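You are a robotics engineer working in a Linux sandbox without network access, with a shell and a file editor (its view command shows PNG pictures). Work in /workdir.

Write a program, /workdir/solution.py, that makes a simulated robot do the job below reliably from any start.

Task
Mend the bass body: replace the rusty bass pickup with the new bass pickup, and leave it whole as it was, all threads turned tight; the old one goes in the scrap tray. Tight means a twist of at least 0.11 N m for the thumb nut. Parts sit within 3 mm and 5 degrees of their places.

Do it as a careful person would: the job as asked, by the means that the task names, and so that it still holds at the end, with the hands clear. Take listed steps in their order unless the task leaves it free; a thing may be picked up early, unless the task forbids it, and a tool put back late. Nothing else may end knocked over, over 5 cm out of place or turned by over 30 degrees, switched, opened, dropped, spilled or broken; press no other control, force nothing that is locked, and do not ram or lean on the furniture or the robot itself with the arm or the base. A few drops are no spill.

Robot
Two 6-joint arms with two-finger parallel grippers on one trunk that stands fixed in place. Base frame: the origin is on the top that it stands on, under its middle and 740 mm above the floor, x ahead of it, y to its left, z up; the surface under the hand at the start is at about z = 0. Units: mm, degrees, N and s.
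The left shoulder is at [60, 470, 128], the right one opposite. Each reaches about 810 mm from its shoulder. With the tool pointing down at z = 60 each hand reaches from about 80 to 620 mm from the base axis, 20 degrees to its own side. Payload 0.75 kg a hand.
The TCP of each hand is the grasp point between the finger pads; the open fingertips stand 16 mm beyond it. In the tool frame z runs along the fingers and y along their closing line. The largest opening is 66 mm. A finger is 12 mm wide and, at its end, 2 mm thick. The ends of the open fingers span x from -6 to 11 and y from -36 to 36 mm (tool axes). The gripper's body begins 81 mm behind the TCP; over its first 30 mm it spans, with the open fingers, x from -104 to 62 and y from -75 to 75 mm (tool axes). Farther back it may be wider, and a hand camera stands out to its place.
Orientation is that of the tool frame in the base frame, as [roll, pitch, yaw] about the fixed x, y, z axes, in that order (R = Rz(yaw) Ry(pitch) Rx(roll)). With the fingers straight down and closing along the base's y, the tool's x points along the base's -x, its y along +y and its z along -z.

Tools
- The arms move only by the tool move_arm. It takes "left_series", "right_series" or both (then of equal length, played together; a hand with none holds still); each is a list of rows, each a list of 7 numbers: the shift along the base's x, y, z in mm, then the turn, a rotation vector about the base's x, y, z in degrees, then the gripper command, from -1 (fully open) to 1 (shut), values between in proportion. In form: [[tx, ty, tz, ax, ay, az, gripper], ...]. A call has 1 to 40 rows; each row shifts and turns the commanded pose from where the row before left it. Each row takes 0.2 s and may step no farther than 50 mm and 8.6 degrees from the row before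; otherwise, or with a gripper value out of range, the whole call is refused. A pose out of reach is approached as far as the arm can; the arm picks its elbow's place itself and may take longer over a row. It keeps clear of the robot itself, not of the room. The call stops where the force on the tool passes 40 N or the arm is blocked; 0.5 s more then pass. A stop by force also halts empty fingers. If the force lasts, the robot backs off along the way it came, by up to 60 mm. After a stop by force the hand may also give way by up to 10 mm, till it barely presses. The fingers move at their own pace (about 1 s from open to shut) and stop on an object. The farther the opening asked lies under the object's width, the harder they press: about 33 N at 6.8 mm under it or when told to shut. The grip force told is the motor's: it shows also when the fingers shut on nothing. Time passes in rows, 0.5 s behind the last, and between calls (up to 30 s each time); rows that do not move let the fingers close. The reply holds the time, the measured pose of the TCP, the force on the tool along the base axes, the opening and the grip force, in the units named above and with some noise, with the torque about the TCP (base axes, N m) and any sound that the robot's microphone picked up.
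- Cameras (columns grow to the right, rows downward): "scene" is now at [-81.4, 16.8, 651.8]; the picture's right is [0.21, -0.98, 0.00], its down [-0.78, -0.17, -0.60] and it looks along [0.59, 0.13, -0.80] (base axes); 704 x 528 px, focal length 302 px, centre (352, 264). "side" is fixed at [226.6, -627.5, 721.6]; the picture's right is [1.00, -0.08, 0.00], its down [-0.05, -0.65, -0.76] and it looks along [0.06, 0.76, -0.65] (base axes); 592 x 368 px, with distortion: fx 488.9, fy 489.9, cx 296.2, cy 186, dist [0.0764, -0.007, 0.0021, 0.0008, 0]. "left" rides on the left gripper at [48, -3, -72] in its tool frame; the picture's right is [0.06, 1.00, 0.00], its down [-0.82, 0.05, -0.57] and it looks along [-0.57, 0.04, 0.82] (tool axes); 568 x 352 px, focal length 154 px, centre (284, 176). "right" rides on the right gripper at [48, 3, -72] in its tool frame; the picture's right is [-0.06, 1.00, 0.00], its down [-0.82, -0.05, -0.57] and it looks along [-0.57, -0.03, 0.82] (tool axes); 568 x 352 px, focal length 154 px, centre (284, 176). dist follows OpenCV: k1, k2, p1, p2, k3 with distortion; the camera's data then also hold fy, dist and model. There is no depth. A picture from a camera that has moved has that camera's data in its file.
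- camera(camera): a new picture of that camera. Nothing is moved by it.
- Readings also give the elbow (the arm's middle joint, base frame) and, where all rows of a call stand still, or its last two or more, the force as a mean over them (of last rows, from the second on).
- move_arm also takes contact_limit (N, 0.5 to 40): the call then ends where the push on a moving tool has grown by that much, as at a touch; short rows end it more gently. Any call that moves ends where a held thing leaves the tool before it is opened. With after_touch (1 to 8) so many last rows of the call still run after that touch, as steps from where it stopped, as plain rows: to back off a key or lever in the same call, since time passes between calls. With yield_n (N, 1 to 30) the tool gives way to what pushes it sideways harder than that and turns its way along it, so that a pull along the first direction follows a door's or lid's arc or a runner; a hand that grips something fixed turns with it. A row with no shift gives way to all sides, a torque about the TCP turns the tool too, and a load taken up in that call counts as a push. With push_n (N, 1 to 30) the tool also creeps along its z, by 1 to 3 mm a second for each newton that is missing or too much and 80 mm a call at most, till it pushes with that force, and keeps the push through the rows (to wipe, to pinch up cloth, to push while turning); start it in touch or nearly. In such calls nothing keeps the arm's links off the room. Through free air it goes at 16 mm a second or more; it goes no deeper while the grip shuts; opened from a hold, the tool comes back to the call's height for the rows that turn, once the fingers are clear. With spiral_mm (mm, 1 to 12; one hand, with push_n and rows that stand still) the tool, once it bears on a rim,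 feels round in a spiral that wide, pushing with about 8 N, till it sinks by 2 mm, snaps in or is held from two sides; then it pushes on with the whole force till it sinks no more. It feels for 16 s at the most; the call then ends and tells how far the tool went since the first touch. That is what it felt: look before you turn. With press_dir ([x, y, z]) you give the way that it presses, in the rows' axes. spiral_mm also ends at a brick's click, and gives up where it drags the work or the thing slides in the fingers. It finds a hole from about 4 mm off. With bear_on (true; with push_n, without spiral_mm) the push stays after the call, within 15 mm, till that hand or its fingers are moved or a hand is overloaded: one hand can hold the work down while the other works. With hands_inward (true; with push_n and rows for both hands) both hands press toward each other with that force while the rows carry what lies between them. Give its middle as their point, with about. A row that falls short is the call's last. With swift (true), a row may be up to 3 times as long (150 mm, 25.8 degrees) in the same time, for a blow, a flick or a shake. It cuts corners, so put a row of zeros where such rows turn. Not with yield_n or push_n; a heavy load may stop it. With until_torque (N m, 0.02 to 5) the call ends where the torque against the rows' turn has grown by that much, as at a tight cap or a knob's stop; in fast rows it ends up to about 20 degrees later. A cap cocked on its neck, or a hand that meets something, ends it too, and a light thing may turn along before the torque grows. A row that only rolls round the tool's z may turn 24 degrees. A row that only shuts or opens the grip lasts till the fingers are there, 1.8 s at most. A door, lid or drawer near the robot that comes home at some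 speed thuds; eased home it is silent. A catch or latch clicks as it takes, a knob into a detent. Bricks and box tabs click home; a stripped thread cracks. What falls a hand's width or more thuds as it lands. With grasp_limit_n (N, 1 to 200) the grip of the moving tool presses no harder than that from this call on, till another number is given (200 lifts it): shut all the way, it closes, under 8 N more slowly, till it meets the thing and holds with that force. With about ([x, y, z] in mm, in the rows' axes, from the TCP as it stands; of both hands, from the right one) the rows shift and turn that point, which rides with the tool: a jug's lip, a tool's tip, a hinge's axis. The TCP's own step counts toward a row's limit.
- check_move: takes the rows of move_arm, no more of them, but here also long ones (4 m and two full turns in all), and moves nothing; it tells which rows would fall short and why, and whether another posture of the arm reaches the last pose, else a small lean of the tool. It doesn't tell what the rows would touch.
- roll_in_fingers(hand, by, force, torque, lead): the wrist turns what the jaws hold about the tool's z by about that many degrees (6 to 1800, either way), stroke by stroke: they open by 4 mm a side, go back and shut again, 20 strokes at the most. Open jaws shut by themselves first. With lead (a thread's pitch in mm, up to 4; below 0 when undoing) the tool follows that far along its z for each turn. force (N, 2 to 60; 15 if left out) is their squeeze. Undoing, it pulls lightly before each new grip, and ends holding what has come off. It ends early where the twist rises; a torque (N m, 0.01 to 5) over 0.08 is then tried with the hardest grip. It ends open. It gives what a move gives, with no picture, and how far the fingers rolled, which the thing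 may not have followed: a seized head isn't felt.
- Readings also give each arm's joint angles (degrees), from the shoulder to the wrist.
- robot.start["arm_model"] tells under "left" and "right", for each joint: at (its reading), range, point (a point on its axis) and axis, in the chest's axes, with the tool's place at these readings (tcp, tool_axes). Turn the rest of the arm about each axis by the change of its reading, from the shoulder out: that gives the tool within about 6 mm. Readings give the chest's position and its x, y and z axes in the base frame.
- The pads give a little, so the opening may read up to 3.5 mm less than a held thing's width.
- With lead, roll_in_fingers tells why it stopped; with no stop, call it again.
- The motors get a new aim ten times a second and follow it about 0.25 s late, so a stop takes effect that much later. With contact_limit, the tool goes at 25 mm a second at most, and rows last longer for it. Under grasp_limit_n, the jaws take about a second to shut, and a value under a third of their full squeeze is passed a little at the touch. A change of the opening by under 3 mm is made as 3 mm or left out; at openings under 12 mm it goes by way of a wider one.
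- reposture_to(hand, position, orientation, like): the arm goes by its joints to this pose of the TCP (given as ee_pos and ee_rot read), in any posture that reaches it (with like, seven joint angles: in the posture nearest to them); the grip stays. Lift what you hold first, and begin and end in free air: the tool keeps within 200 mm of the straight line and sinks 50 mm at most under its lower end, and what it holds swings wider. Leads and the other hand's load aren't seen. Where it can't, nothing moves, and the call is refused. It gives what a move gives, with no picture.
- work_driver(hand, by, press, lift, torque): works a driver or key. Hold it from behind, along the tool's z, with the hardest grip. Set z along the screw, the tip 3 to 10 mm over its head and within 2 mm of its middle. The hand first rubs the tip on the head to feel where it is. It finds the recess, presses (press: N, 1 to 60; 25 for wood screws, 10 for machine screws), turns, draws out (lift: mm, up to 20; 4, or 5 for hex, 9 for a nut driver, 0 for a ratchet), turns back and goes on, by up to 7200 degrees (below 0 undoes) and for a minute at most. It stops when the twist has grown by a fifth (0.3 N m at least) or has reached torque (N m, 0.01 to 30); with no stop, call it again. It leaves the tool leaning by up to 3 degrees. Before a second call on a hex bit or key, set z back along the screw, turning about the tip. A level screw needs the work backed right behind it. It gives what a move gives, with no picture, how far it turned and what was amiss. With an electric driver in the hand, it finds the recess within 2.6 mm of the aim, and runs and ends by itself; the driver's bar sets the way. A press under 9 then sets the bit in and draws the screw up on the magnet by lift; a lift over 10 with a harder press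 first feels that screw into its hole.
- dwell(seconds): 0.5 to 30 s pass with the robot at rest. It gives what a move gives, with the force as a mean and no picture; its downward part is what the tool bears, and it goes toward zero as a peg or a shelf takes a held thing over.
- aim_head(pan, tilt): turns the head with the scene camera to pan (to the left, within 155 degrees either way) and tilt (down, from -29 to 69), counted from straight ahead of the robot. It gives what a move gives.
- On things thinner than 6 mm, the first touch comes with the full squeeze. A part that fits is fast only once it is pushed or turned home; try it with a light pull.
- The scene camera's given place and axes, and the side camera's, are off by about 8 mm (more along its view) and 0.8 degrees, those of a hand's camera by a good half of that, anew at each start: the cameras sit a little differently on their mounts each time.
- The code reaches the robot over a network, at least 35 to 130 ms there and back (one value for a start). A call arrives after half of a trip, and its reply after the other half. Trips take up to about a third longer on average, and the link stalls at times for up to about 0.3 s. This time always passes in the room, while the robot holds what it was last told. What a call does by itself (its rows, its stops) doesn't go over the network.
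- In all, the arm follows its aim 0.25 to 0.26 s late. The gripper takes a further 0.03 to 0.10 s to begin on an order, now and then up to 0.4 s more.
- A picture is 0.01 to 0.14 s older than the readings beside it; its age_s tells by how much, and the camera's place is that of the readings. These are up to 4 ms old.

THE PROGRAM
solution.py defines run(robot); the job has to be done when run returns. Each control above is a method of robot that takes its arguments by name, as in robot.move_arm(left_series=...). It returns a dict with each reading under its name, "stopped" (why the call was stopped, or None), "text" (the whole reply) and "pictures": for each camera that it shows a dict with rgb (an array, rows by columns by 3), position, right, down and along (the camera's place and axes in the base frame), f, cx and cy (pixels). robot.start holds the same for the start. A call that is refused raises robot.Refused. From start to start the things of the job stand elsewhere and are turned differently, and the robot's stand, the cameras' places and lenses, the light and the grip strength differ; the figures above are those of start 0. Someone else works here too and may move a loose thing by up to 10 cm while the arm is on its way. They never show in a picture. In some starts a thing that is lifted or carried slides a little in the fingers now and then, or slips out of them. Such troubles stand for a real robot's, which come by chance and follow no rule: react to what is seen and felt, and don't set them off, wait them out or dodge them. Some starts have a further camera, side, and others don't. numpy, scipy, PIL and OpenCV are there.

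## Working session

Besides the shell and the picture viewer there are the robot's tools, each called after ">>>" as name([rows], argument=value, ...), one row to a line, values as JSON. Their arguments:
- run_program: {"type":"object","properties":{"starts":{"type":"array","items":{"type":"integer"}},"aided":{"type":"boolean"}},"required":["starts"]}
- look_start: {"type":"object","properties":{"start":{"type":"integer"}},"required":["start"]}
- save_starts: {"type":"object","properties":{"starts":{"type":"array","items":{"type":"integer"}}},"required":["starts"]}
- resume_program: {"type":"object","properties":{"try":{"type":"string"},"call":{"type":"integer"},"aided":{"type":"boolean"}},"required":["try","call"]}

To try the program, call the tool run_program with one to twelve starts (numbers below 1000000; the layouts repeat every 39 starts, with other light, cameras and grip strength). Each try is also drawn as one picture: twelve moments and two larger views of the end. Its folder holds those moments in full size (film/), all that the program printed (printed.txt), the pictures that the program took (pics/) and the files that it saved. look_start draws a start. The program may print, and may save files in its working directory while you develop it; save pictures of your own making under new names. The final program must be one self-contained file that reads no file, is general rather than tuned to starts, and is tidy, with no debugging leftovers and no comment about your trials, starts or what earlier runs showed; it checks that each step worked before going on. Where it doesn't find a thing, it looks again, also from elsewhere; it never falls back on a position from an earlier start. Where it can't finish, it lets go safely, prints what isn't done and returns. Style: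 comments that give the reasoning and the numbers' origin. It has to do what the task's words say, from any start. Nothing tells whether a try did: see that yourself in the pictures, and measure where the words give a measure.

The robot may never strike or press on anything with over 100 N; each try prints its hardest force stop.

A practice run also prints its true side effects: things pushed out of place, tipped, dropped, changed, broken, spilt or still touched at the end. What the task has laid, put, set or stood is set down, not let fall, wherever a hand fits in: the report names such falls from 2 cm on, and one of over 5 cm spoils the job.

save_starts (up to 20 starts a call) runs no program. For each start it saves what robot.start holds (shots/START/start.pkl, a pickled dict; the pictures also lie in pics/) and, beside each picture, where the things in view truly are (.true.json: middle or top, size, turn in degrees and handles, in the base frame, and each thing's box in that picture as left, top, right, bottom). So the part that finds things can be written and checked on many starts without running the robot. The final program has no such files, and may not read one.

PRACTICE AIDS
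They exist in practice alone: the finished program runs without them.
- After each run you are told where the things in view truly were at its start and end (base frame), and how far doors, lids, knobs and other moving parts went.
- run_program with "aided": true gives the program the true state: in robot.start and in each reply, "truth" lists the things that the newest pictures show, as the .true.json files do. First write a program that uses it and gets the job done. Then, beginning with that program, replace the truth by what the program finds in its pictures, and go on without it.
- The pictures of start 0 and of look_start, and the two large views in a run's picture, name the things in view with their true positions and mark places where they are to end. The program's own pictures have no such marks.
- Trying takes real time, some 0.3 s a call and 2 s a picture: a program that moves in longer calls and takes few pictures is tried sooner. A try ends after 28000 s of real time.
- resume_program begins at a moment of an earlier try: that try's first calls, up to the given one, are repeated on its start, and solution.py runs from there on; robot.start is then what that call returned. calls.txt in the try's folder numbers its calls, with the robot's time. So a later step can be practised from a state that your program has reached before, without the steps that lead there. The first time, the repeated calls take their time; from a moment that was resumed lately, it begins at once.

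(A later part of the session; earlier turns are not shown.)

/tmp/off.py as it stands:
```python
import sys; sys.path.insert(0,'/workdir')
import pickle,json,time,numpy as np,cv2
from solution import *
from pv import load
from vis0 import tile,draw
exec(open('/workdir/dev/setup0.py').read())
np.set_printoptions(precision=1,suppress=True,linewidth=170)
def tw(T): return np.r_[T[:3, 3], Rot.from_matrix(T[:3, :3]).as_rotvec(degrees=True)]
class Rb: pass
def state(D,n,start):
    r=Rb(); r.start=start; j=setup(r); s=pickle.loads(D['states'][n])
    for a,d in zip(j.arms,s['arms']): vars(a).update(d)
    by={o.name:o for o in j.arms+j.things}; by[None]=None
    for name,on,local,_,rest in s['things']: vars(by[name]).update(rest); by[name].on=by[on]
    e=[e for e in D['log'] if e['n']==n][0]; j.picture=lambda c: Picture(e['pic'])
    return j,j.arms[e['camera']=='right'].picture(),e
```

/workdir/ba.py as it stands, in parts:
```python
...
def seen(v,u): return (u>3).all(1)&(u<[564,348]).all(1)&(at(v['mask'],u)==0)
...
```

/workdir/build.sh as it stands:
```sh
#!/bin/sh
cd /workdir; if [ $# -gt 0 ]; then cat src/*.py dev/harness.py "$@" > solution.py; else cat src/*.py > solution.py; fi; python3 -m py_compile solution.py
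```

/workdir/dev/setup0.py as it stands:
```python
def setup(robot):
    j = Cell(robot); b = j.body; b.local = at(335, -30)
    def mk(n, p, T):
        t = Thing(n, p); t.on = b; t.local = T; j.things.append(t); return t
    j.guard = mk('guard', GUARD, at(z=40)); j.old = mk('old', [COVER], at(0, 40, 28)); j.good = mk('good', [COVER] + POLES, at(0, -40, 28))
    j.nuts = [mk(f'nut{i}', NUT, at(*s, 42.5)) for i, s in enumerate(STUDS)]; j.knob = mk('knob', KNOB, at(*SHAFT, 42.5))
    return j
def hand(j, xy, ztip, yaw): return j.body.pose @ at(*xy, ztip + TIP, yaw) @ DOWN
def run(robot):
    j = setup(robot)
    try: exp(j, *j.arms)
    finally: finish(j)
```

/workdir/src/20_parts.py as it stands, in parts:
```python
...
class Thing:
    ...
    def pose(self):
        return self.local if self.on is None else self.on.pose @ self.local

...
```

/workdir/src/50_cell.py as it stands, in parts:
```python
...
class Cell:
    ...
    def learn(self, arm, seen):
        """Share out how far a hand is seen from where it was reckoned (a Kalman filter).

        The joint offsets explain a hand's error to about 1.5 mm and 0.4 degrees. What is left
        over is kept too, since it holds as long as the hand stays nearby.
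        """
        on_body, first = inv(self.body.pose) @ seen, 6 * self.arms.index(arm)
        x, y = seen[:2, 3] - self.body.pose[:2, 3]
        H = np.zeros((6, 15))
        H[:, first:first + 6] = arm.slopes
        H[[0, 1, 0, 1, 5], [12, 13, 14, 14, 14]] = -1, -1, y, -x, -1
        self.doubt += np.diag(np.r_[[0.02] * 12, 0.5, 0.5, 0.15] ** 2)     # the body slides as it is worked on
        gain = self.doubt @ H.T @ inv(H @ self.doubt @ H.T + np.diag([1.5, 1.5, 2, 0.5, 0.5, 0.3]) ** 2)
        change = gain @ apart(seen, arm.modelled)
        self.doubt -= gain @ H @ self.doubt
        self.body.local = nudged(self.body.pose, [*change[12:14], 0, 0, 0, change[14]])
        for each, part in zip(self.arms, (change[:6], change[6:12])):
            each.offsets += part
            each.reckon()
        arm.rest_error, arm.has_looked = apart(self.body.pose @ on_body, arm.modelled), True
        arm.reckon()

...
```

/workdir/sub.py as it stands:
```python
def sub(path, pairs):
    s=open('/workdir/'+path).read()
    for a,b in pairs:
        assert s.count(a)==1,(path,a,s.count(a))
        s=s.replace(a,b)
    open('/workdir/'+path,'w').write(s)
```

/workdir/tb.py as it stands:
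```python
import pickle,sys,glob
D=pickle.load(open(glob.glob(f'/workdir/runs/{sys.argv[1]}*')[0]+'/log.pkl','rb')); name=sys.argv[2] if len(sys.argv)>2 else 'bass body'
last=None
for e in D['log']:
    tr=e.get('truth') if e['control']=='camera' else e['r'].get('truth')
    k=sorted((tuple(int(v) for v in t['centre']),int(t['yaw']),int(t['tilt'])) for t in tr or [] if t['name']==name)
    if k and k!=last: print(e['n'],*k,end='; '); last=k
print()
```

```bash
cd /workdir; cat dev/drop.py dev/none.py dev/harness.py sm.sh tr.sh
```

```text
import random
DROP_STEPS, DROP_P = (3, 4, 5, 6), 0.7
plan = {}
def hook(job, control, a):
    if control != 'move_arm': return None
    if Dev.n < 3: plan.clear()
    name = 'left' if 'left_series' in a else 'right'; arm = job.arms[name == 'right']; t = arm.load
    step = 10 - len(job.to_do); st = [f.name for f in traceback.extract_stack()]
    if not t or t.seated or 'bring' not in st or step not in DROP_STEPS: return None
    if step not in plan: plan[step] = random.choice(['rise', 'go', 'go']) if random.random() < DROP_P else None
    if plan[step] != ('rise' if 'rise_to' in st else 'go'):
        if plan[step] == 'rise': plan[step] = 'go'
        else: return None
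    plan[step] = None
    rows = a[name + '_series']; k = random.randint(max(1, len(rows) // 2 if 'rise_to' in st else 1), max(1, len(rows) - 2))
    o = 1 - 2 * (t.width + 10) / 66
    _call(job, control, **{name + '_series': rows[:k]}); Dev.n += 1
    r = dict(_call(job, control, **{name + '_series': [[0] * 6 + [o]] * 5 + [[0] * 6 + [1]] * 6}))
    r['stopped'] = 'the held thing left the tool'; print('DROP', t.name, 'at', fm((inv(job.body.pose) @ t.pose)[:3, 3], 0))
    return r


# ---- DEV HARNESS ----
import traceback, pickle, os, sys, glob, builtins
np.set_printoptions(precision=1, suppress=True, linewidth=200)
class Dev:
    n = 0; log = []; states = {}; truth = None; out = None; t = 0
def say(*a): print(*a, file=Dev.out, flush=True)
def tw(T): return np.r_[T[:3, 3], Rot.from_matrix(T[:3, :3]).as_rotvec(degrees=True)]
def fm(v, d=1): return ' '.join(f'{x:.{d}f}'.replace('-0.0', '0.0') for x in v)
def tipstr(job, arm):
    B = inv(job.body.pose) if job.body.local is not None else np.eye(4)
    T = B @ (arm.load.pose if arm.load else arm.pose @ at(z=TIP) @ DOWN)
    return f"{'*' if arm.load else ''}[{fm(T[:3, 3])}|{fm(np.r_[np.degrees(T[:2, 2]), yaw_of(T)])}]"
SKIP = ('left_', 'right_', 'chest', 'head pan', 't:', 'left joints', 'right joints')
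_call, _picture, _look, _refit, _cand, _ft, _attempt = Cell.call, Cell.picture, Cell.look, Cell.refit, Cell.candidates, Picture.fit_things, Hands.attempt
def snapshot(job):
    objs = list(job.arms) + job.all; ref = lambda o: None if o is None else objs.index(o)
    return dict(arms=[{k: v for k, v in vars(a).items() if k != 'cell'} for a in job.arms],
                job={k: v for k, v in vars(job).items() if k in ('doubt', 'heard')},
                things=[(ref(t.on), t.local, t.seated) for t in job.all],
                more=[(t.seat, t.bay and (ref(t.bay[0]), t.bay[1]), t.false_leads, t.misfits) for t in job.all], x=[(t.fallen, t.slant) for t in job.all], left=len(getattr(job, 'to_do', [])))
def unpack(job, s):
    objs = list(job.arms) + job.all; vars(job).update(s['job'])
    for a, d in zip(job.arms, s['arms']): vars(a).update(d)
    for t, (on, t.local, t.seated) in zip(job.all, s['things']): t.on = None if on is None else objs[on]
    for t, (t.seat, bay, t.false_leads, t.misfits) in zip(job.all, s.get('more', [])): t.bay = bay and (None if bay[0] is None else objs[bay[0]], bay[1])
    for t, (t.fallen, t.slant) in zip(job.all, s.get('x', [])): pass
    if 'left' in s and job.body.local is not None: job.to_do = job.steps()[10 - s['left']:]
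def who():
    f = [f.name for f in traceback.extract_stack()[:-2] if f.name not in ('play', 'move', 'aim_at', 'dlook', '<genexpr>')]
    return '.'.join(f[-2:])
def dcall(self, control, **a):
    Dev.states[Dev.n] = pickle.dumps(snapshot(self))
    hook = globals().get('hook')
    r = hook(self, control, a) if hook else None
    if r is None: r = _call(self, control, **a)
    Dev.n += 1; Dev.t = r['t']
    h = a.get('hand') or ('left' if 'left_series' in a else 'right'); arm = self.arms[h == 'right']
    extra = ' | '.join(l for l in r['text'].split('\n') if not l.startswith(SKIP)).replace('; the commanded pose is now the measured one', '!')
    say(f"{Dev.n} {h[0].upper()} {who()} {tipstr(self, arm)} F[{fm(arm.force, 0)}] M{arm.torque[2]} g{arm.gap} {extra}")
    Dev.log.append(dict(n=Dev.n, control=control, a=a, r={k: v for k, v in r.items() if k != 'pictures'}))
    return r
def dpicture(self, camera):
    Dev.states[Dev.n] = pickle.dumps(snapshot(self))
    r = self.robot.camera(camera=camera); Dev.n += 1; Dev.truth = r.get('truth')
    Dev.log.append(dict(n=Dev.n, control='camera', camera=camera, pic=dict(r['pictures'][camera]), truth=Dev.truth))
    return Picture(r['pictures'][camera])
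def dlook(self, arm):
    Dev.hits = ''; before = inv(self.body.pose) @ arm.pose @ at(z=TIP); p = _look(self, arm)
    say(f"{Dev.n}   look [{fm(apart(inv(self.body.pose) @ arm.pose @ at(z=TIP), before))}]{Dev.hits} {'' if p.sure else 'UNSURE'}")
    return p
def dft(self, things, *a, **k):
    m, h = _ft(self, things, *a, **k); Dev.hits += f' {h.sum()}/{len(h)}'
    return m, h
def drefit(self, thing, picture, *a):
    Dev.hits = ''; before = thing.pose; ok = _refit(self, thing, picture, *a)
    say(f"{Dev.n}   refit {thing.name} [{fm(apart(thing.pose, before))}]{Dev.hits} {'' if ok else 'FAILED'}")
    return ok
def dcand(self, thing, *a, **k):
    c = _cand(self, thing, *a, **k); say(f"{Dev.n}   cand {thing.name}", *[f'[{fm(p[:3, 3], 0)} {yaw_of(p):.0f}]' for p in c[:4]]); return c
def dattempt(self, arm, step, *a):
    say('==', Dev.n, f'({10 - len(self.to_do)},', step.__name__)
    try: return _attempt(self, arm, step, *a)
    except Exception: say(traceback.format_exc()); raise
def print(*a, **k):
    if k: return builtins.print(*a, **k)
    builtins.print(f'[{Dev.n}]', *a); say('!!', *a)
Dev.hits = ''; Dev.marks = []
Cell.call, Cell.picture, Cell.look, Cell.refit, Cell.candidates, Picture.fit_things, Hands.attempt = dcall, dpicture, dlook, drefit, dcand, dft, dattempt
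def restore(job, run, n):
    D = pickle.load(open(sorted(glob.glob(f'/workdir/runs/{run}*'))[0] + '/log.pkl', 'rb'))
    unpack(job, pickle.loads(D['states'][n])); Dev.n = n
    job.robot.start.setdefault('pictures', {})['scene'] = D['start']['pictures']['scene']
    for a in job.arms: a.take(job.robot.start)
_run, _init = run, Cell.__init__
def dinit(self, robot): _init(self, robot); Dev.job = self
Cell.__init__ = dinit
def run(robot):
    Dev.out = open('trace.txt', 'w'); Dev.n = 0; Dev.log = []; Dev.states = {}; Dev.marks = []
    try:
        if 'exp' in globals(): j = Job(robot); exp(j, *j.arms)
        else: _run(robot)
    except Exception as e:
        say(traceback.format_exc()); print('CRASH', repr(e))
    finally:
        Dev.states[Dev.n] = pickle.dumps(snapshot(Dev.job)); None
        pickle.dump({e['n']: cv2.imencode('.png', e['pic'].pop('rgb'))[1] for e in Dev.log if 'pic' in e}, open('pic.pkl', 'wb'))
        pickle.dump(dict(log=Dev.log, states=Dev.states, start=robot.start), open('log.pkl', 'wb'))
#!/bin/sh
# sm.sh RUN : printed + warnings per start
for d in /workdir/runs/$1_start*; do echo "## $(basename $d) calls $(grep -cE '^[0-9]+ [LR] ' $d/trace.txt) feel $(grep -c 'fit_in.feel' $d/trace.txt) timeouts $(grep -c 'feel.aim_at\|feel.feel\|force on the tool changed' $d/trace.txt) unsure $(grep -c UNSURE $d/trace.txt)"; sed 's/thumb nut tightened with/T/; s/; trying again//; s/The bass has its new pickup and is whole again/OK/' $d/printed.txt | tr '\n' ' ' | cut -c1-${2:-700}; echo; done
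#!/bin/sh
# tr.sh RUN_startS from to [width] [grep]
awk -v a=$2 -v b=$3 '{ if ($1+0>0) n=$1; else if ($1=="==") n=$2 } n>=a && n<=b' /workdir/runs/$1/trace.txt | sed 's/stopped in row/row/; s/the right tool went since the first touch/went/; s/the left tool went since the first touch/went/; s/ (left hand)//; s/ (right hand)//; s/row .: it sank and bears again, or is held from two sides/SANK/; s/ M-\?0\.0[0-9]* / /; s/\[0.0 0.0 0.0 0.0 0.0 0.0\]/[]/; s/ 0.0 0.0 0.0\]/]/' | grep -E "${5:-.}" | cut -c1-${4:-150}
```

```bash
cd /workdir; cp -r src old/src_e; python3 - <<'E'
from sub import sub
sub('src/50_cell.py',[("x, y = seen[:2, 3] - self.body.pose[:2, 3]","x, y = np.radians(seen[:2, 3] - self.body.pose[:2, 3])"),
("[0.02] * 12, 0.5, 0.5, 0.15]","[0.02] * 12, 1, 1, 0.3]")])
E
./build.sh dev/none.py
```

```text
(no output)
```

>>> run_program(starts=[25,26,27,28,29,30,31], aided=true)

```text
start 25: the program ran to its end; ended at 1141 s after 610 calls; force stops 0; side effects: none; picture: runs/037_start25/film.png
truly, at the start (base frame, mm): bass pickguard middle [326.0, 10.0, 49.0], turned -90.0 degrees; bass pickup middle [335.0, -20.0, 42.0], turned -90.0 degrees; bass pickup middle [365.0, 475.0, 14.0], turned -165.0 degrees; thumb nut middle [403.0, 101.0, 48.0], turned -90.0 degrees; thumb nut middle [263.0, -57.0, 48.0], turned -90.0 degrees; volume knob middle [253.0, 93.0, 53.0], turned -90.0 degrees; rusty bass pickup middle [335.0, 60.0, 42.0], turned -90.0 degrees; scrap tray top [194.0, 332.0, 4.0], turned 107.0 degrees; machine head middle [222.0, -528.0, 27.0], turned -180.0 degrees; bass neck leaflet middle [619.0, -590.0, 139.0], turned -90.0 degrees; truss rod cover middle [321.0, -278.0, 17.0], turned -90.0 degrees; scrap tray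 middle [194.0, 332.0, 12.0], turned 107.0 degrees; string nut middle [365.0, -255.0, 18.0], turned 0.0 degrees; bushing nut middle [275.0, -280.0, 20.0], turned -90.0 degrees; parts board middle [295.0, -255.0, 10.0], turned -90.0 degrees; bushing nut middle [225.0, -280.0, 20.0], turned -90.0 degrees
truly, at the end (base frame, mm): bass pickguard middle [322.0, 8.0, 49.0], turned -90.0 degrees; bass pickup middle [332.0, -23.0, 42.0], turned -90.0 degrees; bass pickup middle [332.0, 57.0, 42.0], turned -90.0 degrees; thumb nut middle [400.0, 99.0, 48.0], turned -53.0 degrees; thumb nut middle [261.0, -60.0, 48.0], turned -17.0 degrees; volume knob middle [250.0, 90.0, 53.0], turned -91.0 degrees; rusty bass pickup middle [187.0, 336.0, 18.0], turned -73.0 degrees; scrap tray top [194.0, 332.0, 4.0], turned 107.0 degrees; bushing nut middle [225.0, -280.0, 20.0], turned -90.0 degrees; bushing nut middle [275.0, -280.0, 20.0], turned -90.0 degrees; bushing nut middle [225.0, -225.0, 20.0], turned -90.0 degrees; bushing nut middle [275.0, -225.0, 20.0], turned -90.0 degrees; truss rod cover middle [321.0, -278.0, 17.0], turned -90.0 degrees; parts board middle [295.0, -255.0, 10.0], turned -90.0 degrees; string retainer middle [321.0, -225.0, 14.0], turned -180.0 degrees; scrap tray middle [194.0, 332.0, 12.0], turned 107.0 degrees
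[262] the pickguard slipped out of the fingers; trying again
[457] thumb nut tightened with 0.25 N m
[565] thumb nut tightened with 0.24 N m
[606] The bass has its new pickup and is whole again.

start 26: the program ran to its end; ended at 1153 s after 631 calls; force stops 0; side effects: none; picture: runs/037_start26/film.png
truly, at the start (base frame, mm): bass pickguard middle [326.0, -40.0, 49.0], turned -90.0 degrees; bass pickup middle [335.0, -70.0, 42.0], turned -90.0 degrees; bass pickup middle [149.0, 323.0, 14.0], turned -111.0 degrees; thumb nut middle [403.0, 51.0, 48.0], turned -90.0 degrees; thumb nut middle [263.0, -107.0, 48.0], turned -90.0 degrees; volume knob middle [253.0, 43.0, 53.0], turned -90.0 degrees; rusty bass pickup middle [335.0, 10.0, 42.0], turned -90.0 degrees; scrap tray top [472.0, 292.0, 4.0], turned 48.0 degrees; bass body middle [336.0, -23.0, 27.0], turned -90.0 degrees; scrap tray middle [472.0, 292.0, 12.0], turned 48.0 degrees; bass body leaflet middle [627.0, -89.0, 139.0], turned -94.0 degrees; string retainer middle [321.0, -275.0, 14.0], turned 180.0 degrees; bushing nut middle [275.0, -275.0, 20.0], turned -90.0 degrees; string nut middle [365.0, -305.0, 18.0], turned 0.0 degrees; bushing nut middle [225.0, -275.0, 20.0], turned -90.0 degrees; shipping label middle [280.0, 620.0, 75.0], turned -90.0 degrees
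truly, at the end (base frame, mm): bass pickguard middle [322.0, -41.0, 49.0], turned -90.0 degrees; bass pickup middle [332.0, -72.0, 42.0], turned -90.0 degrees; bass pickup middle [332.0, 8.0, 42.0], turned -90.0 degrees; thumb nut middle [400.0, 50.0, 48.0], turned -62.0 degrees; thumb nut middle [261.0, -109.0, 48.0], turned -33.0 degrees; volume knob middle [250.0, 41.0, 53.0], turned -90.0 degrees; rusty bass pickup middle [467.0, 293.0, 18.0], turned -133.0 degrees; scrap tray top [472.0, 292.0, 4.0], turned 48.0 degrees; bushing nut middle [275.0, -275.0, 20.0], turned -90.0 degrees; bushing nut middle [225.0, -275.0, 20.0], turned -90.0 degrees; bushing nut middle [275.0, -330.0, 20.0], turned -90.0 degrees; bushing nut middle [225.0, -330.0, 20.0], turned -90.0 degrees; string retainer middle [321.0, -275.0, 14.0], turned 180.0 degrees; truss rod cover middle [321.0, -329.0, 17.0], turned -90.0 degrees; parts board middle [295.0, -305.0, 10.0], turned -90.0 degrees; string nut middle [365.0, -305.0, 18.0], turned 0.0 degrees
[329] the new pickup doesn't sit in its place; trying again
[488] thumb nut tightened with 0.27 N m
[595] thumb nut tightened with 0.28 N m
[626] The bass has its new pickup and is whole again.

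start 27: the program ran to its end; ended at 1113 s after 621 calls; force stops 0; side effects: none; picture: runs/037_start27/film.png
truly, at the start (base frame, mm): bass pickguard middle [326.0, -40.0, 49.0], turned -90.0 degrees; bass pickup middle [335.0, -70.0, 42.0], turned -90.0 degrees; bass pickup middle [428.0, 362.0, 14.0], turned 92.0 degrees; thumb nut middle [403.0, 51.0, 48.0], turned -90.0 degrees; thumb nut middle [263.0, -107.0, 48.0], turned -90.0 degrees; volume knob middle [253.0, 43.0, 53.0], turned -90.0 degrees; rusty bass pickup middle [335.0, 10.0, 42.0], turned -90.0 degrees; scrap tray top [222.0, 245.0, 4.0], turned 82.0 degrees; bass body middle [336.0, -23.0, 27.0], turned -90.0 degrees; string retainer middle [321.0, -275.0, 14.0], turned 180.0 degrees; bushing nut middle [275.0, -275.0, 20.0], turned -90.0 degrees; scrap tray middle [222.0, 245.0, 12.0], turned 82.0 degrees; bushing nut middle [225.0, -275.0, 20.0], turned -90.0 degrees; bass body leaflet middle [638.0, -72.0, 139.0], turned -89.0 degrees; string nut middle [365.0, -305.0, 18.0], turned 0.0 degrees; parts board middle [295.0, -305.0, 10.0], turned -90.0 degrees
truly, at the end (base frame, mm): bass pickguard middle [320.0, -45.0, 49.0], turned -89.0 degrees; bass pickup middle [331.0, -75.0, 42.0], turned -88.0 degrees; bass pickup middle [329.0, 6.0, 42.0], turned 91.0 degrees; thumb nut middle [396.0, 48.0, 48.0], turned -13.0 degrees; thumb nut middle [260.0, -114.0, 48.0], turned -43.0 degrees; volume knob middle [246.0, 36.0, 53.0], turned -90.0 degrees; rusty bass pickup middle [222.0, 248.0, 18.0], turned -97.0 degrees; scrap tray top [222.0, 245.0, 4.0], turned 82.0 degrees; bushing nut middle [225.0, -275.0, 20.0], turned -90.0 degrees; bushing nut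 middle [275.0, -275.0, 20.0], turned -90.0 degrees; bushing nut middle [225.0, -330.0, 20.0], turned -90.0 degrees; bushing nut middle [275.0, -330.0, 20.0], turned -90.0 degrees; string retainer middle [321.0, -275.0, 14.0], turned 180.0 degrees; scrap tray middle [222.0, 245.0, 12.0], turned 82.0 degrees; parts board middle [295.0, -305.0, 10.0], turned -90.0 degrees; truss rod cover middle [321.0, -329.0, 17.0], turned -90.0 degrees
[464] thumb nut tightened with 0.30 N m
[572] thumb nut tightened with 0.26 N m
[617] The bass has its new pickup and is whole again.

start 28: the program ran to its end; ended at 1152 s after 640 calls; force stops 1, the hardest at 40 N; side effects: none; picture: runs/037_start28/film.png
truly, at the start (base frame, mm): bass pickguard middle [326.0, -40.0, 49.0], turned -90.0 degrees; bass pickup middle [335.0, -70.0, 42.0], turned -90.0 degrees; bass pickup middle [430.0, 223.0, 14.0], turned -70.0 degrees; thumb nut middle [403.0, 51.0, 48.0], turned -90.0 degrees; thumb nut middle [263.0, -107.0, 48.0], turned -90.0 degrees; volume knob middle [253.0, 43.0, 53.0], turned -90.0 degrees; rusty bass pickup middle [335.0, 10.0, 42.0], turned -90.0 degrees; scrap tray top [279.0, 312.0, 4.0], turned -50.0 degrees; bass body middle [336.0, -23.0, 27.0], turned -90.0 degrees; scrap tray middle [279.0, 312.0, 12.0], turned -50.0 degrees; bass body leaflet middle [579.0, -128.0, 139.0], turned -93.0 degrees; string retainer middle [321.0, -275.0, 14.0], turned 180.0 degrees; bushing nut middle [275.0, -275.0, 20.0], turned -90.0 degrees; string nut middle [365.0, -305.0, 18.0], turned 0.0 degrees; bushing nut middle [225.0, -275.0, 20.0], turned -90.0 degrees; parts board middle [295.0, -305.0, 10.0], turned -90.0 degrees
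truly, at the end (base frame, mm): bass pickguard middle [325.0, -39.0, 49.0], turned -89.0 degrees; bass pickup middle [334.0, -69.0, 42.0], turned -89.0 degrees; bass pickup middle [332.0, 11.0, 42.0], turned -89.0 degrees; thumb nut middle [399.0, 53.0, 48.0], turned -57.0 degrees; thumb nut middle [263.0, -108.0, 48.0], turned -35.0 degrees; volume knob middle [250.0, 42.0, 53.0], turned -89.0 degrees; rusty bass pickup middle [275.0, 316.0, 18.0], turned -50.0 degrees; scrap tray top [279.0, 312.0, 4.0], turned -50.0 degrees; bushing nut middle [275.0, -275.0, 20.0], turned -90.0 degrees; bushing nut middle [225.0, -275.0, 20.0], turned -90.0 degrees; bushing nut middle [275.0, -330.0, 20.0], turned -90.0 degrees; bushing nut middle [225.0, -330.0, 20.0], turned -90.0 degrees; string retainer middle [321.0, -275.0, 14.0], turned 180.0 degrees; truss rod cover middle [321.0, -329.0, 17.0], turned -90.0 degrees; parts board middle [295.0, -305.0, 10.0], turned -90.0 degrees; scrap tray middle [279.0, 312.0, 12.0], turned -50.0 degrees
[312] the left arm stopped in row 19 (left hand): the force on the tool passed its limit at 40 N (the readings are from after the stop); the commanded pose is now the measured one; trying again
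[323] the new pickup is no longer where it was seen; trying again
[474] thumb nut tightened with 0.27 N m
[590] thumb nut tightened with 0.24 N m
[636] The bass has its new pickup and is whole again.

start 29: the program ran to its end; ended at 1096 s after 604 calls; force stops 0; side effects: none; picture: runs/037_start29/film.png
truly, at the start (base frame, mm): bass pickguard middle [326.0, -40.0, 49.0], turned -90.0 degrees; bass pickup middle [335.0, -70.0, 42.0], turned -90.0 degrees; bass pickup middle [291.0, 420.0, 14.0], turned -43.0 degrees; thumb nut middle [403.0, 51.0, 48.0], turned -90.0 degrees; thumb nut middle [263.0, -107.0, 48.0], turned -90.0 degrees; volume knob middle [253.0, 43.0, 53.0], turned -90.0 degrees; rusty bass pickup middle [335.0, 10.0, 42.0], turned -90.0 degrees; scrap tray top [308.0, 269.0, 4.0], turned -174.0 degrees; bass body middle [336.0, -23.0, 27.0], turned -90.0 degrees; bass body leaflet middle [593.0, -12.0, 139.0], turned -92.0 degrees; scrap tray middle [308.0, 269.0, 12.0], turned -174.0 degrees; string retainer middle [321.0, -275.0, 14.0], turned 180.0 degrees; bushing nut middle [275.0, -275.0, 20.0], turned -90.0 degrees; bushing nut middle [225.0, -275.0, 20.0], turned -90.0 degrees; string nut middle [365.0, -305.0, 18.0], turned 0.0 degrees; shipping label middle [280.0, 620.0, 75.0], turned -90.0 degrees
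truly, at the end (base frame, mm): bass pickguard middle [323.0, -41.0, 49.0], turned -89.0 degrees; bass pickup middle [333.0, -72.0, 42.0], turned -89.0 degrees; bass pickup middle [331.0, 8.0, 42.0], turned -88.0 degrees; thumb nut middle [398.0, 50.0, 48.0], turned -55.0 degrees; thumb nut middle [261.0, -110.0, 48.0], turned -44.0 degrees; volume knob middle [249.0, 40.0, 53.0], turned -96.0 degrees; rusty bass pickup middle [307.0, 276.0, 18.0], turned -174.0 degrees; scrap tray top [308.0, 269.0, 4.0], turned -174.0 degrees; bushing nut middle [275.0, -275.0, 20.0], turned -90.0 degrees; bushing nut middle [225.0, -275.0, 20.0], turned -90.0 degrees; bushing nut middle [275.0, -330.0, 20.0], turned -90.0 degrees; bushing nut middle [225.0, -330.0, 20.0], turned -90.0 degrees; string retainer middle [321.0, -275.0, 14.0], turned 180.0 degrees; truss rod cover middle [321.0, -329.0, 17.0], turned -90.0 degrees; parts board middle [295.0, -305.0, 10.0], turned -90.0 degrees; scrap tray middle [308.0, 269.0, 12.0], turned -174.0 degrees
[455] thumb nut tightened with 0.27 N m
[561] thumb nut tightened with 0.32 N m
[600] The bass has its new pickup and is whole again.

start 30: the program ran to its end; ended at 1136 s after 605 calls; force stops 0; side effects: none; picture: runs/037_start30/film.png
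truly, at the start (base frame, mm): bass pickguard middle [326.0, -40.0, 49.0], turned -90.0 degrees; bass pickup middle [335.0, -70.0, 42.0], turned -90.0 degrees; bass pickup middle [323.0, 487.0, 14.0], turned -129.0 degrees; thumb nut middle [403.0, 51.0, 48.0], turned -90.0 degrees; thumb nut middle [263.0, -107.0, 48.0], turned -90.0 degrees; volume knob middle [253.0, 43.0, 53.0], turned -90.0 degrees; rusty bass pickup middle [335.0, 10.0, 42.0], turned -90.0 degrees; scrap tray top [403.0, 273.0, 4.0], turned -49.0 degrees; bass body middle [336.0, -23.0, 27.0], turned -90.0 degrees; scrap tray middle [403.0, 273.0, 12.0], turned -49.0 degrees; bass body leaflet middle [601.0, -101.0, 139.0], turned -99.0 degrees; string retainer middle [321.0, -275.0, 14.0], turned 180.0 degrees; bushing nut middle [275.0, -275.0, 20.0], turned -90.0 degrees; bushing nut middle [225.0, -275.0, 20.0], turned -90.0 degrees; string nut middle [365.0, -305.0, 18.0], turned 0.0 degrees; parts board middle [295.0, -305.0, 10.0], turned -90.0 degrees
truly, at the end (base frame, mm): bass pickguard middle [323.0, -40.0, 49.0], turned -89.0 degrees; bass pickup middle [334.0, -70.0, 42.0], turned -89.0 degrees; bass pickup middle [332.0, 10.0, 42.0], turned -89.0 degrees; thumb nut middle [400.0, 53.0, 48.0], turned -58.0 degrees; thumb nut middle [263.0, -108.0, 48.0], turned -41.0 degrees; volume knob middle [250.0, 42.0, 53.0], turned -90.0 degrees; rusty bass pickup middle [401.0, 272.0, 18.0], turned -49.0 degrees; scrap tray top [403.0, 273.0, 4.0], turned -49.0 degrees; bushing nut middle [275.0, -275.0, 20.0], turned -90.0 degrees; bushing nut middle [225.0, -275.0, 20.0], turned -90.0 degrees; bushing nut middle [275.0, -330.0, 20.0], turned -90.0 degrees; bushing nut middle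 [225.0, -330.0, 20.0], turned -90.0 degrees; string retainer middle [321.0, -275.0, 14.0], turned 180.0 degrees; parts board middle [295.0, -305.0, 10.0], turned -90.0 degrees; truss rod cover middle [321.0, -329.0, 17.0], turned -90.0 degrees; string nut middle [365.0, -305.0, 18.0], turned 0.0 degrees
[466] thumb nut tightened with 0.31 N m
[575] thumb nut tightened with 0.27 N m
[600] The bass has its new pickup and is whole again.

start 31: the program ran to its end; ended at 1137 s after 600 calls; force stops 0; side effects: none; picture: runs/037_start31/film.png
truly, at the start (base frame, mm): bass pickguard middle [326.0, -40.0, 49.0], turned -90.0 degrees; bass pickup middle [335.0, -70.0, 42.0], turned -90.0 degrees; bass pickup middle [409.0, 309.0, 14.0], turned -119.0 degrees; thumb nut middle [403.0, 51.0, 48.0], turned -90.0 degrees; thumb nut middle [263.0, -107.0, 48.0], turned -90.0 degrees; volume knob middle [253.0, 43.0, 53.0], turned -90.0 degrees; rusty bass pickup middle [335.0, 10.0, 42.0], turned -90.0 degrees; scrap tray top [177.0, 236.0, 4.0], turned -90.0 degrees; bass body middle [336.0, -23.0, 27.0], turned -90.0 degrees; string retainer middle [321.0, -275.0, 14.0], turned 180.0 degrees; bushing nut middle [275.0, -275.0, 20.0], turned -90.0 degrees; scrap tray middle [177.0, 236.0, 12.0], turned -90.0 degrees; bushing nut middle [225.0, -275.0, 20.0], turned -90.0 degrees; string nut middle [365.0, -305.0, 18.0], turned 0.0 degrees; parts board middle [295.0, -305.0, 10.0], turned -90.0 degrees; bass body leaflet middle [603.0, 14.0, 139.0], turned -84.0 degrees
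truly, at the end (base frame, mm): bass pickguard middle [325.0, -39.0, 49.0], turned -89.0 degrees; bass pickup middle [334.0, -70.0, 42.0], turned -89.0 degrees; bass pickup middle [332.0, 10.0, 42.0], turned -89.0 degrees; thumb nut middle [399.0, 53.0, 48.0], turned -57.0 degrees; thumb nut middle [262.0, -108.0, 48.0], turned -27.0 degrees; volume knob middle [249.0, 42.0, 53.0], turned -88.0 degrees; rusty bass pickup middle [174.0, 240.0, 18.0], turned -90.0 degrees; scrap tray top [177.0, 236.0, 4.0], turned -90.0 degrees; bushing nut middle [225.0, -275.0, 20.0], turned -90.0 degrees; bushing nut middle [275.0, -275.0, 20.0], turned -90.0 degrees; bushing nut middle [225.0, -330.0, 20.0], turned -90.0 degrees; bushing nut middle [275.0, -330.0, 20.0], turned -90.0 degrees; string retainer middle [321.0, -275.0, 14.0], turned 180.0 degrees; parts board middle [295.0, -305.0, 10.0], turned -90.0 degrees; truss rod cover middle [321.0, -329.0, 17.0], turned -90.0 degrees; scrap tray middle [177.0, 236.0, 12.0], turned -90.0 degrees
[456] thumb nut tightened with 0.32 N m
[559] thumb nut tightened with 0.24 N m
[596] The bass has its new pickup and is whole again.
```

```bash
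cd /workdir; ./tr.sh 037_start28 296 330 170; python3 tb.py 037_start28 "bass pickup" | tail -20
```

```text
296 L rise_to.go [-55.4 347.5 42.5|-0.2 -0.2 38.6] F[0 0 -3] g49.2 
297 L rise_to.go [-56.1 348.0 86.2|-0.1 -0.3 38.9] F[-0 0 -2] g49.2 
298 L travel.go [-35.4 341.2 93.6|0.2 -0.1 0.0] F[-3 1 -1] g49.2 
299   look [] UNSURE
299   cand scrap tray [281 312 0 128]
299   refit scrap tray [-0.9 -0.1 1.7 0.0 0.4 1.5] 59/65 
299   refit scrap tray [] 48/76 FAILED
299   refit scrap tray [-0.1 0.8 -0.2 0.0 0.2 0.1] 59/65 
299   cand rusty pickup [277 317 4 38]
299   refit rusty pickup [-0.8 -0.8 -4.0] 
299   refit rusty pickup [-0.8 -0.8 -3.8 0.0 -0.1 -1.5] 
== 299 (5, new_in
300 L travel.go [21.1 19.7 142.3|-0.2 0.6 0.0] F[-1 2 -1] g49.2 
301 R places_to_look.overview *[-224.4 -140.9 2.6|0.0 -0.4 0.3] F[1 -0 1] g11.2 
302   cand new pickup [445 243 0 23] [-65 331 0 90]
303 L travel.go [124.7 277.5 90.3|0.3 -0.2 -0.1] F[6 -2 0] g49.2 
304   look [] UNSURE
304   cand new pickup [447 227 0 23]
304   refit new pickup [] 56/125 FAILED
305 L travel.go [-372.7 372.3 89.5|0.0 0.0 -0.4] F[1 1 -0] g49.2 
306   look [] UNSURE
306   cand new pickup
307 L travel.go [-76.3 310.0 173.0|0.3 -0.5 -0.3] F[-2 1 -1] g49.2 
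308 R places_to_look.overview *[-224.6 -141.2 2.2|0.0 -0.4 0.3] F[-1 -0 -0] g11.2 
309   cand new pickup [445 241 0 23] [665 587 0 38] [-65 331 0 90]
310 L travel.go [128.2 269.3 94.2|-0.3 0.3 0.0] F[-4 2 -1] g49.2 
311   look [] UNSURE
311   cand new pickup [447 227 0 23] [397 211 0 15]
311   refit new pickup [] 61/124 FAILED
311   refit new pickup [] 41/78 FAILED
312 L travel.go [348.0 610.2 97.3|-14.2 -2.6 -2.2] F[5 0 2] g49.2 stops so far: 1, the hardest at 40 N | row 19: the force on the tool passed its limit at 40 N (the readi
!! the left arm row 19: the force on the tool passed its limit at 40 N (the readings are from after the stop); the commanded pose is now the measured one; trying again
313 L back_off.jaws [347.9 609.3 96.9|-14.1 -2.7 -2.3] F[-5 -1 -2] g59.4 stops so far: 1, the hardest at 40 N
314 L travel.go [13.4 20.0 149.1|-0.6 1.9 -0.4] F[-4 7 -3] g49.2 stops so far: 1, the hardest at 40 N
315 R places_to_look.overview *[-224.5 -141.2 2.3|0.1 -0.3 0.5] F[-1 -1 -0] g11.2 stops so far: 1, the hardest at 40 N
316   cand new pickup [445 241 0 23] [499 299 0 135] [533 265 0 135]
317 L travel.go [133.1 275.0 79.5|1.1 -1.5 0.4] F[3 -2 -0] g49.2 stops so far: 1, the hardest at 40 N
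318   look [] UNSURE
318   cand new pickup [447 227 0 23] [397 211 0 15]
318   refit new pickup [] 59/123 FAILED
318   refit new pickup [-0.8 -2.8 -0.9 -2.7 2.0 2.7] 42/69 
319 L rise_to.go [132.2 275.2 83.6|1.3 -1.7 0.4] F[-0 0 -3] g49.2 stops so far: 1, the hardest at 40 N
320 L travel.go [65.2 240.0 85.9|1.7 2.6 17.2] F[4 -2 -0] g49.2 stops so far: 1, the hardest at 40 N
321   look [] UNSURE
321   refit new pickup [] 46/121 FAILED
322 L descend.go [65.0 239.1 36.6|1.9 2.6 17.5] F[1 0 2] g49.2 stops so far: 1, the hardest at 40 N
323   look [] UNSURE
323   refit new pickup [] 38/121 FAILED
!! the new pickup is no longer where it was seen; trying again
324 L back_off.jaws [64.7 238.9 35.5|2.0 2.6 17.5] F[0 1 1] g59.4 stops so far: 1, the hardest at 40 N
325 L rise_to.go [64.3 237.5 84.1|2.2 2.5 17.3] F[1 0 -2] g59.4 stops so far: 1, the hardest at 40 N
326 L travel.go [79.9 236.9 94.8|-0.2 0.1 -0.2] F[-4 3 -0] g49.2 stops so far: 1, the hardest at 40 N
327   look [] UNSURE
327   cand new pickup [431 221 0 23]
327   refit new pickup [1.2 -0.3 -2.3 0.8 -0.5 -3.6] 127/127 
327   refit new pickup [] 51/134 FAILED
328 L descend.go [100.5 251.4 34.3|-0.3 -0.7 18.7] F[1 -0 2] g49.2 stops so far: 1, the hardest at 40 N
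329   look [] UNSURE
329   refit new pickup [-0.1 0.1 0.9 -0.4 -0.5 -0.2] 107/121 
330 L descend.go [100.4 252.3 17.9|-1.1 -0.2 18.9] F[1 -1 2] g49.2 stops so far: 1, the hardest at 40 N
1 ((335, -70, 42), -90, 0) ((430, 223, 14), -70, 0); 120 ((335, -69, 42), -90, 0) ((430, 223, 14), -70, 0); 123 ((334, -69, 42), -89, 0) ((430, 223, 14), -70, 0); 133 ((334, -68, 42), -89, 0) ((430, 223, 14), -70, 0); 195 ((334, -69, 42), -89, 0) ((430, 223, 14), -70, 0); 235 ((335, -69, 42), -89, 0) ((430, 223, 14), -70, 0); 245 ((334, -69, 42), -89, 0) ((430, 223, 14), -70, 0); 253 ((335, -69, 42), -89, 0) ((430, 223, 14), -70, 0); 268 ((334, -69, 42), -89, 0) ((430, 223, 14), -70, 0); 286 ((335, -69, 42), -89, 0) ((430, 223, 14), -70, 0); 334 ((335, -69, 42), -89, 0) ((431, 222, 98), -71, 0); 335 ((332, 10, 102), -89, 1) ((335, -69, 42), -89, 0); 337 ((333, 9, 65), -89, 2) ((335, -69, 42), -89, 0); 339 ((332, 10, 61), -89, 2) ((335, -69, 42), -89, 0); 340 ((332, 12, 52), -89, 1) ((334, -69, 42), -89, 0); 341 ((332, 12, 50), -89, 1) ((334, -69, 42), -89, 0); 342 ((332, 12, 48), -89, 1) ((334, -69, 42), -89, 0); 343 ((332, 12, 46), -89, 1) ((334, -69, 42), -89, 0); 344 ((332, 11, 44), -89, 1) ((334, -69, 42), -89, 0); 345 ((332, 11, 43), -89, 1) ((334, -69, 42), -89, 0); 346 ((332, 11, 42), -89, 0) ((334, -69, 42), -89, 0); 358 ((332, 10, 42), -89, 0) ((334, -70, 42), -89, 0); 368 ((333, 10, 42), -89, 0) ((334, -70, 42), -89, 0); 578 ((332, 11, 42), -89, 0) ((334, -69, 42), -89, 0); 
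```

```bash
cd /workdir; ./tr.sh 037_start26 308 356 170; echo; ./tr.sh 037_start25 256 285 170
```

```text
308   look [] UNSURE
308   refit new pickup [-0.5 0.2 0.1 0.0 0.1 0.1] 124/127 
309 L descend.go [-182.5 355.8 35.0|-0.4 -0.5 -21.4] F[-0 2 -2] g49.2 
310   look [] UNSURE
310   refit new pickup [-0.1 0.0 0.3 -0.2 0.0 -0.1] 122/127 
311 L descend.go [-180.5 354.7 18.9|-0.7 0.0 -21.7] F[0 -1 2] g49.2 
312   look [] UNSURE
312   refit new pickup [0.6 0.0 0.3 -0.2 0.0 0.0] 120/127 
313 L take.settle [-180.6 353.7 17.9|-0.7 0.9 -21.7] F[0 -2 -1] g49.2 
314 L take.jaws [-180.6 353.6 18.1|-0.8 1.0 -21.7] F[-0 -0 5] g33.3 
315 L rise_to.go *[-180.3 351.4 85.7|-0.6 0.9 -21.5] F[0 -1 -3] g33.3 
316 L bring.go *[2.2 34.7 87.5|-0.2 0.3 -0.4] F[-4 5 -2] g33.3 
317   look [0.3 0.7 0.2 -0.3 -0.1 0.0] 225/237 
317   refit new pickup [-0.3 0.3 -0.1 0.4 0.0 0.0] 107/113 
318 L fit_in.go *[0.0 39.8 46.2|-0.1 0.1 0.0] F[4 -5 -1] g33.3 
319   look [-0.2 -0.2 -0.3 0.0 -0.1 -0.1] 160/165 
319   refit new pickup [0.1 0.0 -0.1 0.0 -0.1 0.1] 101/112 
320 L fit_in.dip *[-1.2 41.2 38.8|0.1 -0.6 0.0] F[-3 5 -1] g33.3 
321 L fit_in.bear *[-1.2 41.2 38.7|0.1 -0.6 0.0] F[0 -0 8] g33.3 
322 L fit_in.feel *[-0.8 40.2 32.8|0.3 -1.1 0.5] F[3 -4 5] g33.3 went: [0.9, -1.4, -5.5] | SANK!
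323 L fit_in.bear *[-0.7 40.2 32.7|0.2 -0.9 0.5] F[-1 3 9] g33.3 
324 L new_in.bear *[-0.7 40.3 32.7|0.2 -0.9 0.5] F[2 -2 12] g33.3 
325 L let_go.jaws [-1.1 41.9 44.4|-0.1 -0.5 0.4] F[1 -0 1] g61.2 
326 L rise_to.go [-2.6 41.8 66.7|0.2 -0.9 0.4] F[1 -1 -2] g61.2 
327 L rise_to.go [-1.1 40.3 75.8|-0.4 0.0 0.4] F[4 -7 0] g61.2 
328 L rise_to.go [-0.8 39.8 86.2|-0.4 0.0 0.4] F[2 -3 -2] g61.2 
329   look [0.0 -0.3 0.2 0.0 0.0 0.1] 191/206 
329   refit new pickup [-2.0 -0.4 3.4 -0.2 6.3 0.1] 110/114 
!! the new pickup doesn't sit in its place; trying again
330 L back_off.jaws [-1.6 38.9 86.8|-0.2 0.1 0.5] F[2 -3 -0] g66.0 
331 L travel.go [14.9 40.3 97.0|0.0 0.4 0.3] F[-3 6 -2] g48.9 
332   look [0.2 0.4 -0.1] 253/261 
332   cand new pickup [334 8 28 0]
332   refit new pickup [-2.2 0.3 4.9 -0.6 2.6 -0.3] 96/121 
332   refit new pickup [-1.1 0.1 0.2 0.3 1.2 0.0] 107/114 
333 L descend.go [1.2 39.1 69.7|7.3 0.0 0.2] F[-4 5 -2] g48.9 
334   look [-0.4 -0.3 0.0 -0.1 0.0 0.0] 180/188 
334   refit new pickup [0.5 -0.2 0.6 -0.7 -0.9 -0.1] 106/115 
335 L descend.go [-0.9 41.7 45.9|7.2 0.3 0.1] F[5 -7 0] g48.9 
336   look [0.0 -0.1 -0.1 0.2 0.0 0.0] 129/134 
336   refit new pickup [-0.2 0.2 0.7 0.6 0.2 0.2] 101/116 
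337 L take.settle [-1.7 40.8 45.8|6.7 -0.1 0.1] F[1 -2 -1] g48.9 
338 L take.settle [-1.1 39.8 47.6|6.5 0.2 0.1] F[-0 0 -1] g48.9 
339 L take.jaws [-0.1 39.5 50.1|6.7 0.4 0.2] F[-0 -0 -0] g33.3 
340 L rise_to.go *[-2.6 37.7 87.1|7.0 0.1 0.2] F[0 0 -4] g33.3 
341 L bring.go *[-2.9 40.2 82.7|0.5 -0.3 -0.7] F[5 -8 -1] g33.3 
342   look [0.1 0.4 0.3 -0.1 0.0 0.0] 222/224 
342   refit new pickup [0.3 0.2 1.7 0.2 0.4 -0.1] 107/113 
343 L fit_in.go *[-0.9 40.6 49.1|-0.1 0.5 0.3] F[4 -6 -1] g33.3 
344   look [0.3 -0.1 -0.2] 164/169 
344   refit new pickup [0.0 -0.1 -0.1 -0.2 -0.1 0.0] 100/113 
345 L fit_in.settle *[-0.2 40.5 43.5|-0.3 0.9 0.0] F[4 -4 -1] g33.3 
346 L fit_in.settle *[-1.0 40.2 42.8|-0.8 0.7 0.0] F[3 -3 -1] g33.3 
347 L fit_in.settle *[0.4 41.0 43.1|-0.6 0.8 0.0] F[1 -2 -2] g33.3 
348 L fit_in.settle *[0.6 40.9 43.6|-0.6 0.8 0.0] F[-2 2 -3] g33.3 
349 L fit_in.settle *[0.5 39.0 43.4|-0.7 1.3 0.0] F[3 -5 -1] g33.3 
350 L fit_in.dip *[-0.2 40.7 39.2|-0.3 0.9 0.0] F[-3 3 -1] g33.3 
351 L fit_in.bear *[-0.1 40.8 38.4|-0.3 0.8 0.0] F[0 -0 1] g33.3 
352 L fit_in.bear *[0.4 41.3 34.7|-0.4 0.7 0.0] F[-0 0 -1] g33.3 
353 L fit_in.bear *[0.4 41.2 33.0|-0.4 0.8 0.0] F[2 -4 1] g33.3 
354 L fit_in.bear *[0.2 41.1 32.2|-0.4 0.8 0.0] F[2 -3 1] g33.3 
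355 L fit_in.bear *[0.4 41.3 30.6|-0.5 0.8 0.0] F[4 -4 3] g33.3 
356 L new_in.bear *[0.1 40.9 29.6|-0.5 0.8 0.0] F[3 -5 1] g33.3 

256   look [0.1 -0.1 -0.1 0.1 0.0 0.0] 247/269 
257 R take.settle [66.1 -2.7 47.8|-0.2 -9.2 90.1] F[3 3 2] g26.7 
258 R take.settle [66.2 -3.0 45.8|-0.2 -9.1 90.1] F[0 1 1] g26.7 
259 R take.jaws [67.3 -3.1 45.0|-0.3 -9.3 90.1] F[3 3 2] g11.3 
260 R free_spot.overview *[1.2 -0.1 40.0|0.0 0.0 0.0] F[2 4 1] g11.3 
262 R rise_to.go *[0.8 -1.4 66.1|0.4 0.3 0.0] F[-1 -2 0] g0.0 row 7: the held thing left the tool!
!! the pickguard slipped out of the fingers; trying again
263 R back_off.jaws [67.4 -4.8 70.6|0.0 -8.9 90.0] F[2 3 1] g31.9 
264 R rise_to.go [68.5 -4.4 84.0|0.0 -8.9 90.3] F[-5 -6 -1] g31.9 
265 R travel.go [13.4 -1.3 95.3|0.4 0.0 -0.5] F[-1 -1 1] g27.0 
266   look [0.2 0.5 0.2 0.0 0.0 0.1] 181/191 
266   cand pickguard [337 21 40 0]
266   refit pickguard [-1.7 -1.2 0.0 0.1 -0.1 0.4] 122/131 
266   refit pickguard [-0.5 0.1 0.0 0.1 -0.1 0.1] 122/131 
266   refit pickguard [-1.2 -1.5 0.8 1.4 -0.3 1.2] 122/131 
266   refit pickguard [-1.1 -0.5 0.8 -0.5 0.9 0.2] 123/131 
267 R travel.go [66.8 -6.6 81.4|-0.2 -8.7 89.7] F[5 7 1] g27.0 
268   look [-0.2 -0.5 -0.1 -0.1 0.1 -0.1] 142/155 
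268   refit pickguard [-0.2 -0.1 0.1 -0.1 0.1 -0.1] 199/199 
269 R descend.go [66.1 -7.7 64.0|0.0 -8.6 89.6] F[5 7 -0] g27.0 
270   look [0.2 0.0 -0.1] 131/148 
270   refit pickguard [0.0 0.0 -0.3 0.3 0.2 0.0] 179/180 
271 R descend.go [67.3 -3.8 47.6|0.1 -9.1 90.1] F[-1 -2 2] g27.0 
272   look [-0.2 0.0 -0.1 0.1 0.0 0.0] 121/133 
272   refit pickguard [-0.1 0.0 -0.1] 155/156 
273 R take.settle [66.5 -4.4 43.8|0.3 -9.1 90.0] F[4 5 4] g27.0 
274 R take.jaws [66.9 -4.6 44.0|0.4 -9.2 90.0] F[-1 -0 1] g11.3 
275 R free_spot.overview *[0.8 -1.4 39.8|0.1 -0.3 0.0] F[-1 -2 -1] g11.3 
277 R rise_to.go *[0.8 0.2 85.3|0.0 -0.6 0.2] F[-5 -5 -2] g11.3 
278 R bring.go *[-236.6 -257.2 86.0|0.3 0.0 0.1] F[2 3 -2] g11.3 
279 R lower.go *[-236.9 -263.4 7.9|-0.5 -0.8 0.0] F[1 -0 2] g11.3 
280 R touch_down.dip *[-238.1 -266.7 1.3|0.1 0.2 0.0] F[-1 -0 0] g11.3 
281 R touch_down.dip *[-238.0 -266.8 0.9|0.1 0.3 -0.1] F[-1 -1 4] g11.3 
282 R touch_down.dip *[-238.0 -266.9 -0.1|0.2 0.4 -0.1] F[-2 -5 17] g11.3 
283 R guard_off.bear *[-238.0 -266.8 0.0|0.2 0.4 -0.1] F[-2 -3 10] g11.3 
== 283 (4, scrap
284 L travel.go [21.1 21.8 142.7|-0.1 0.2 -0.2] F[-4 6 -1] g32.5 
285 R places_to_look.overview *[-238.0 -266.8 0.0|0.3 0.4 0.0] F[-3 -3 10] g11.3 
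```

```bash
cd /workdir; cat pv.py off.py; python3 pv.py 037_start28 302,304,309,327 1
```

```text
import pickle,sys,glob,numpy as np,cv2
from vis0 import tile
def load(run):
    d=sorted(glob.glob(f'/workdir/runs/{run}*'))[0]; D=pickle.load(open(d+'/log.pkl','rb'))
    if glob.glob(d+'/pic.pkl'):
        P=pickle.load(open(d+'/pic.pkl','rb'))
        for e in D['log']:
            if 'pic' in e: e['pic']['rgb']=cv2.imdecode(P[e['n']],1)
    return D
if __name__=='__main__':
    D=load(sys.argv[1]); P={e['n']:e for e in D['log'] if e['control']=='camera'}
    sc=float(sys.argv[3]) if len(sys.argv)>3 else 1.4
    box=eval(sys.argv[4]) if len(sys.argv)>4 else (0,0,9999,9999)
    ims=[]
    for n in eval(sys.argv[2]+','):
        im=cv2.resize(np.ascontiguousarray(P[n]['pic']['rgb'][box[1]:box[3],box[0]:box[2]]),None,fx=sc,fy=sc,interpolation=cv2.INTER_CUBIC)
        cv2.putText(im,str(n),(4,16),0,.6,(255,255,0),2); ims.append(im)
    tile(ims,max(1,min(len(ims),1700//ims[0].shape[1])),'v/a.png')
"""offline: rebuild job state + picture n of a run.  j,arm,P = state('024_start0',310)"""
import sys; sys.path.insert(0,'/workdir')
import pickle,glob,numpy as np,cv2
import solution as S
from solution import *
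from vis0 import tile
import pv
Dev.out=sys.stdout
_c={}
def load(run):
    if run not in _c: _c[run]=pv.load(run)
    return _c[run]
class Rb: pass
def state(run,n):
    D=load(run); r=Rb(); r.start=D['start']; j=Job(r)
    e=[e for e in D['log'] if e['n']==n][0]
    unpack(j,pickle.loads(D['states'][n-1])); Dev.n=n
    r.camera=lambda camera: dict(pictures={camera:e['pic']},truth=e.get('truth'))
    if e['camera']=='scene': return j,None,j.picture('scene')
    arm=j.arms[e['camera']=='right']
    return j,arm,j.look(arm)
def show(j,P,things=None,scale=2,box=None):
    im=cv2.resize(np.uint8(P.rgb),None,fx=scale,fy=scale,interpolation=cv2.INTER_CUBIC)
    pts,_,_=P.outline(things or j.things,j.things,np.eye(4))
    for u,v in (P.project(pts)+.5)*scale: cv2.circle(im,(int(u),int(v)),1,(0,255,0),-1)
    if box: im=im[int(box[1]*scale):int(box[3]*scale),int(box[0]*scale):int(box[2]*scale)]
    return np.ascontiguousarray(im)
```

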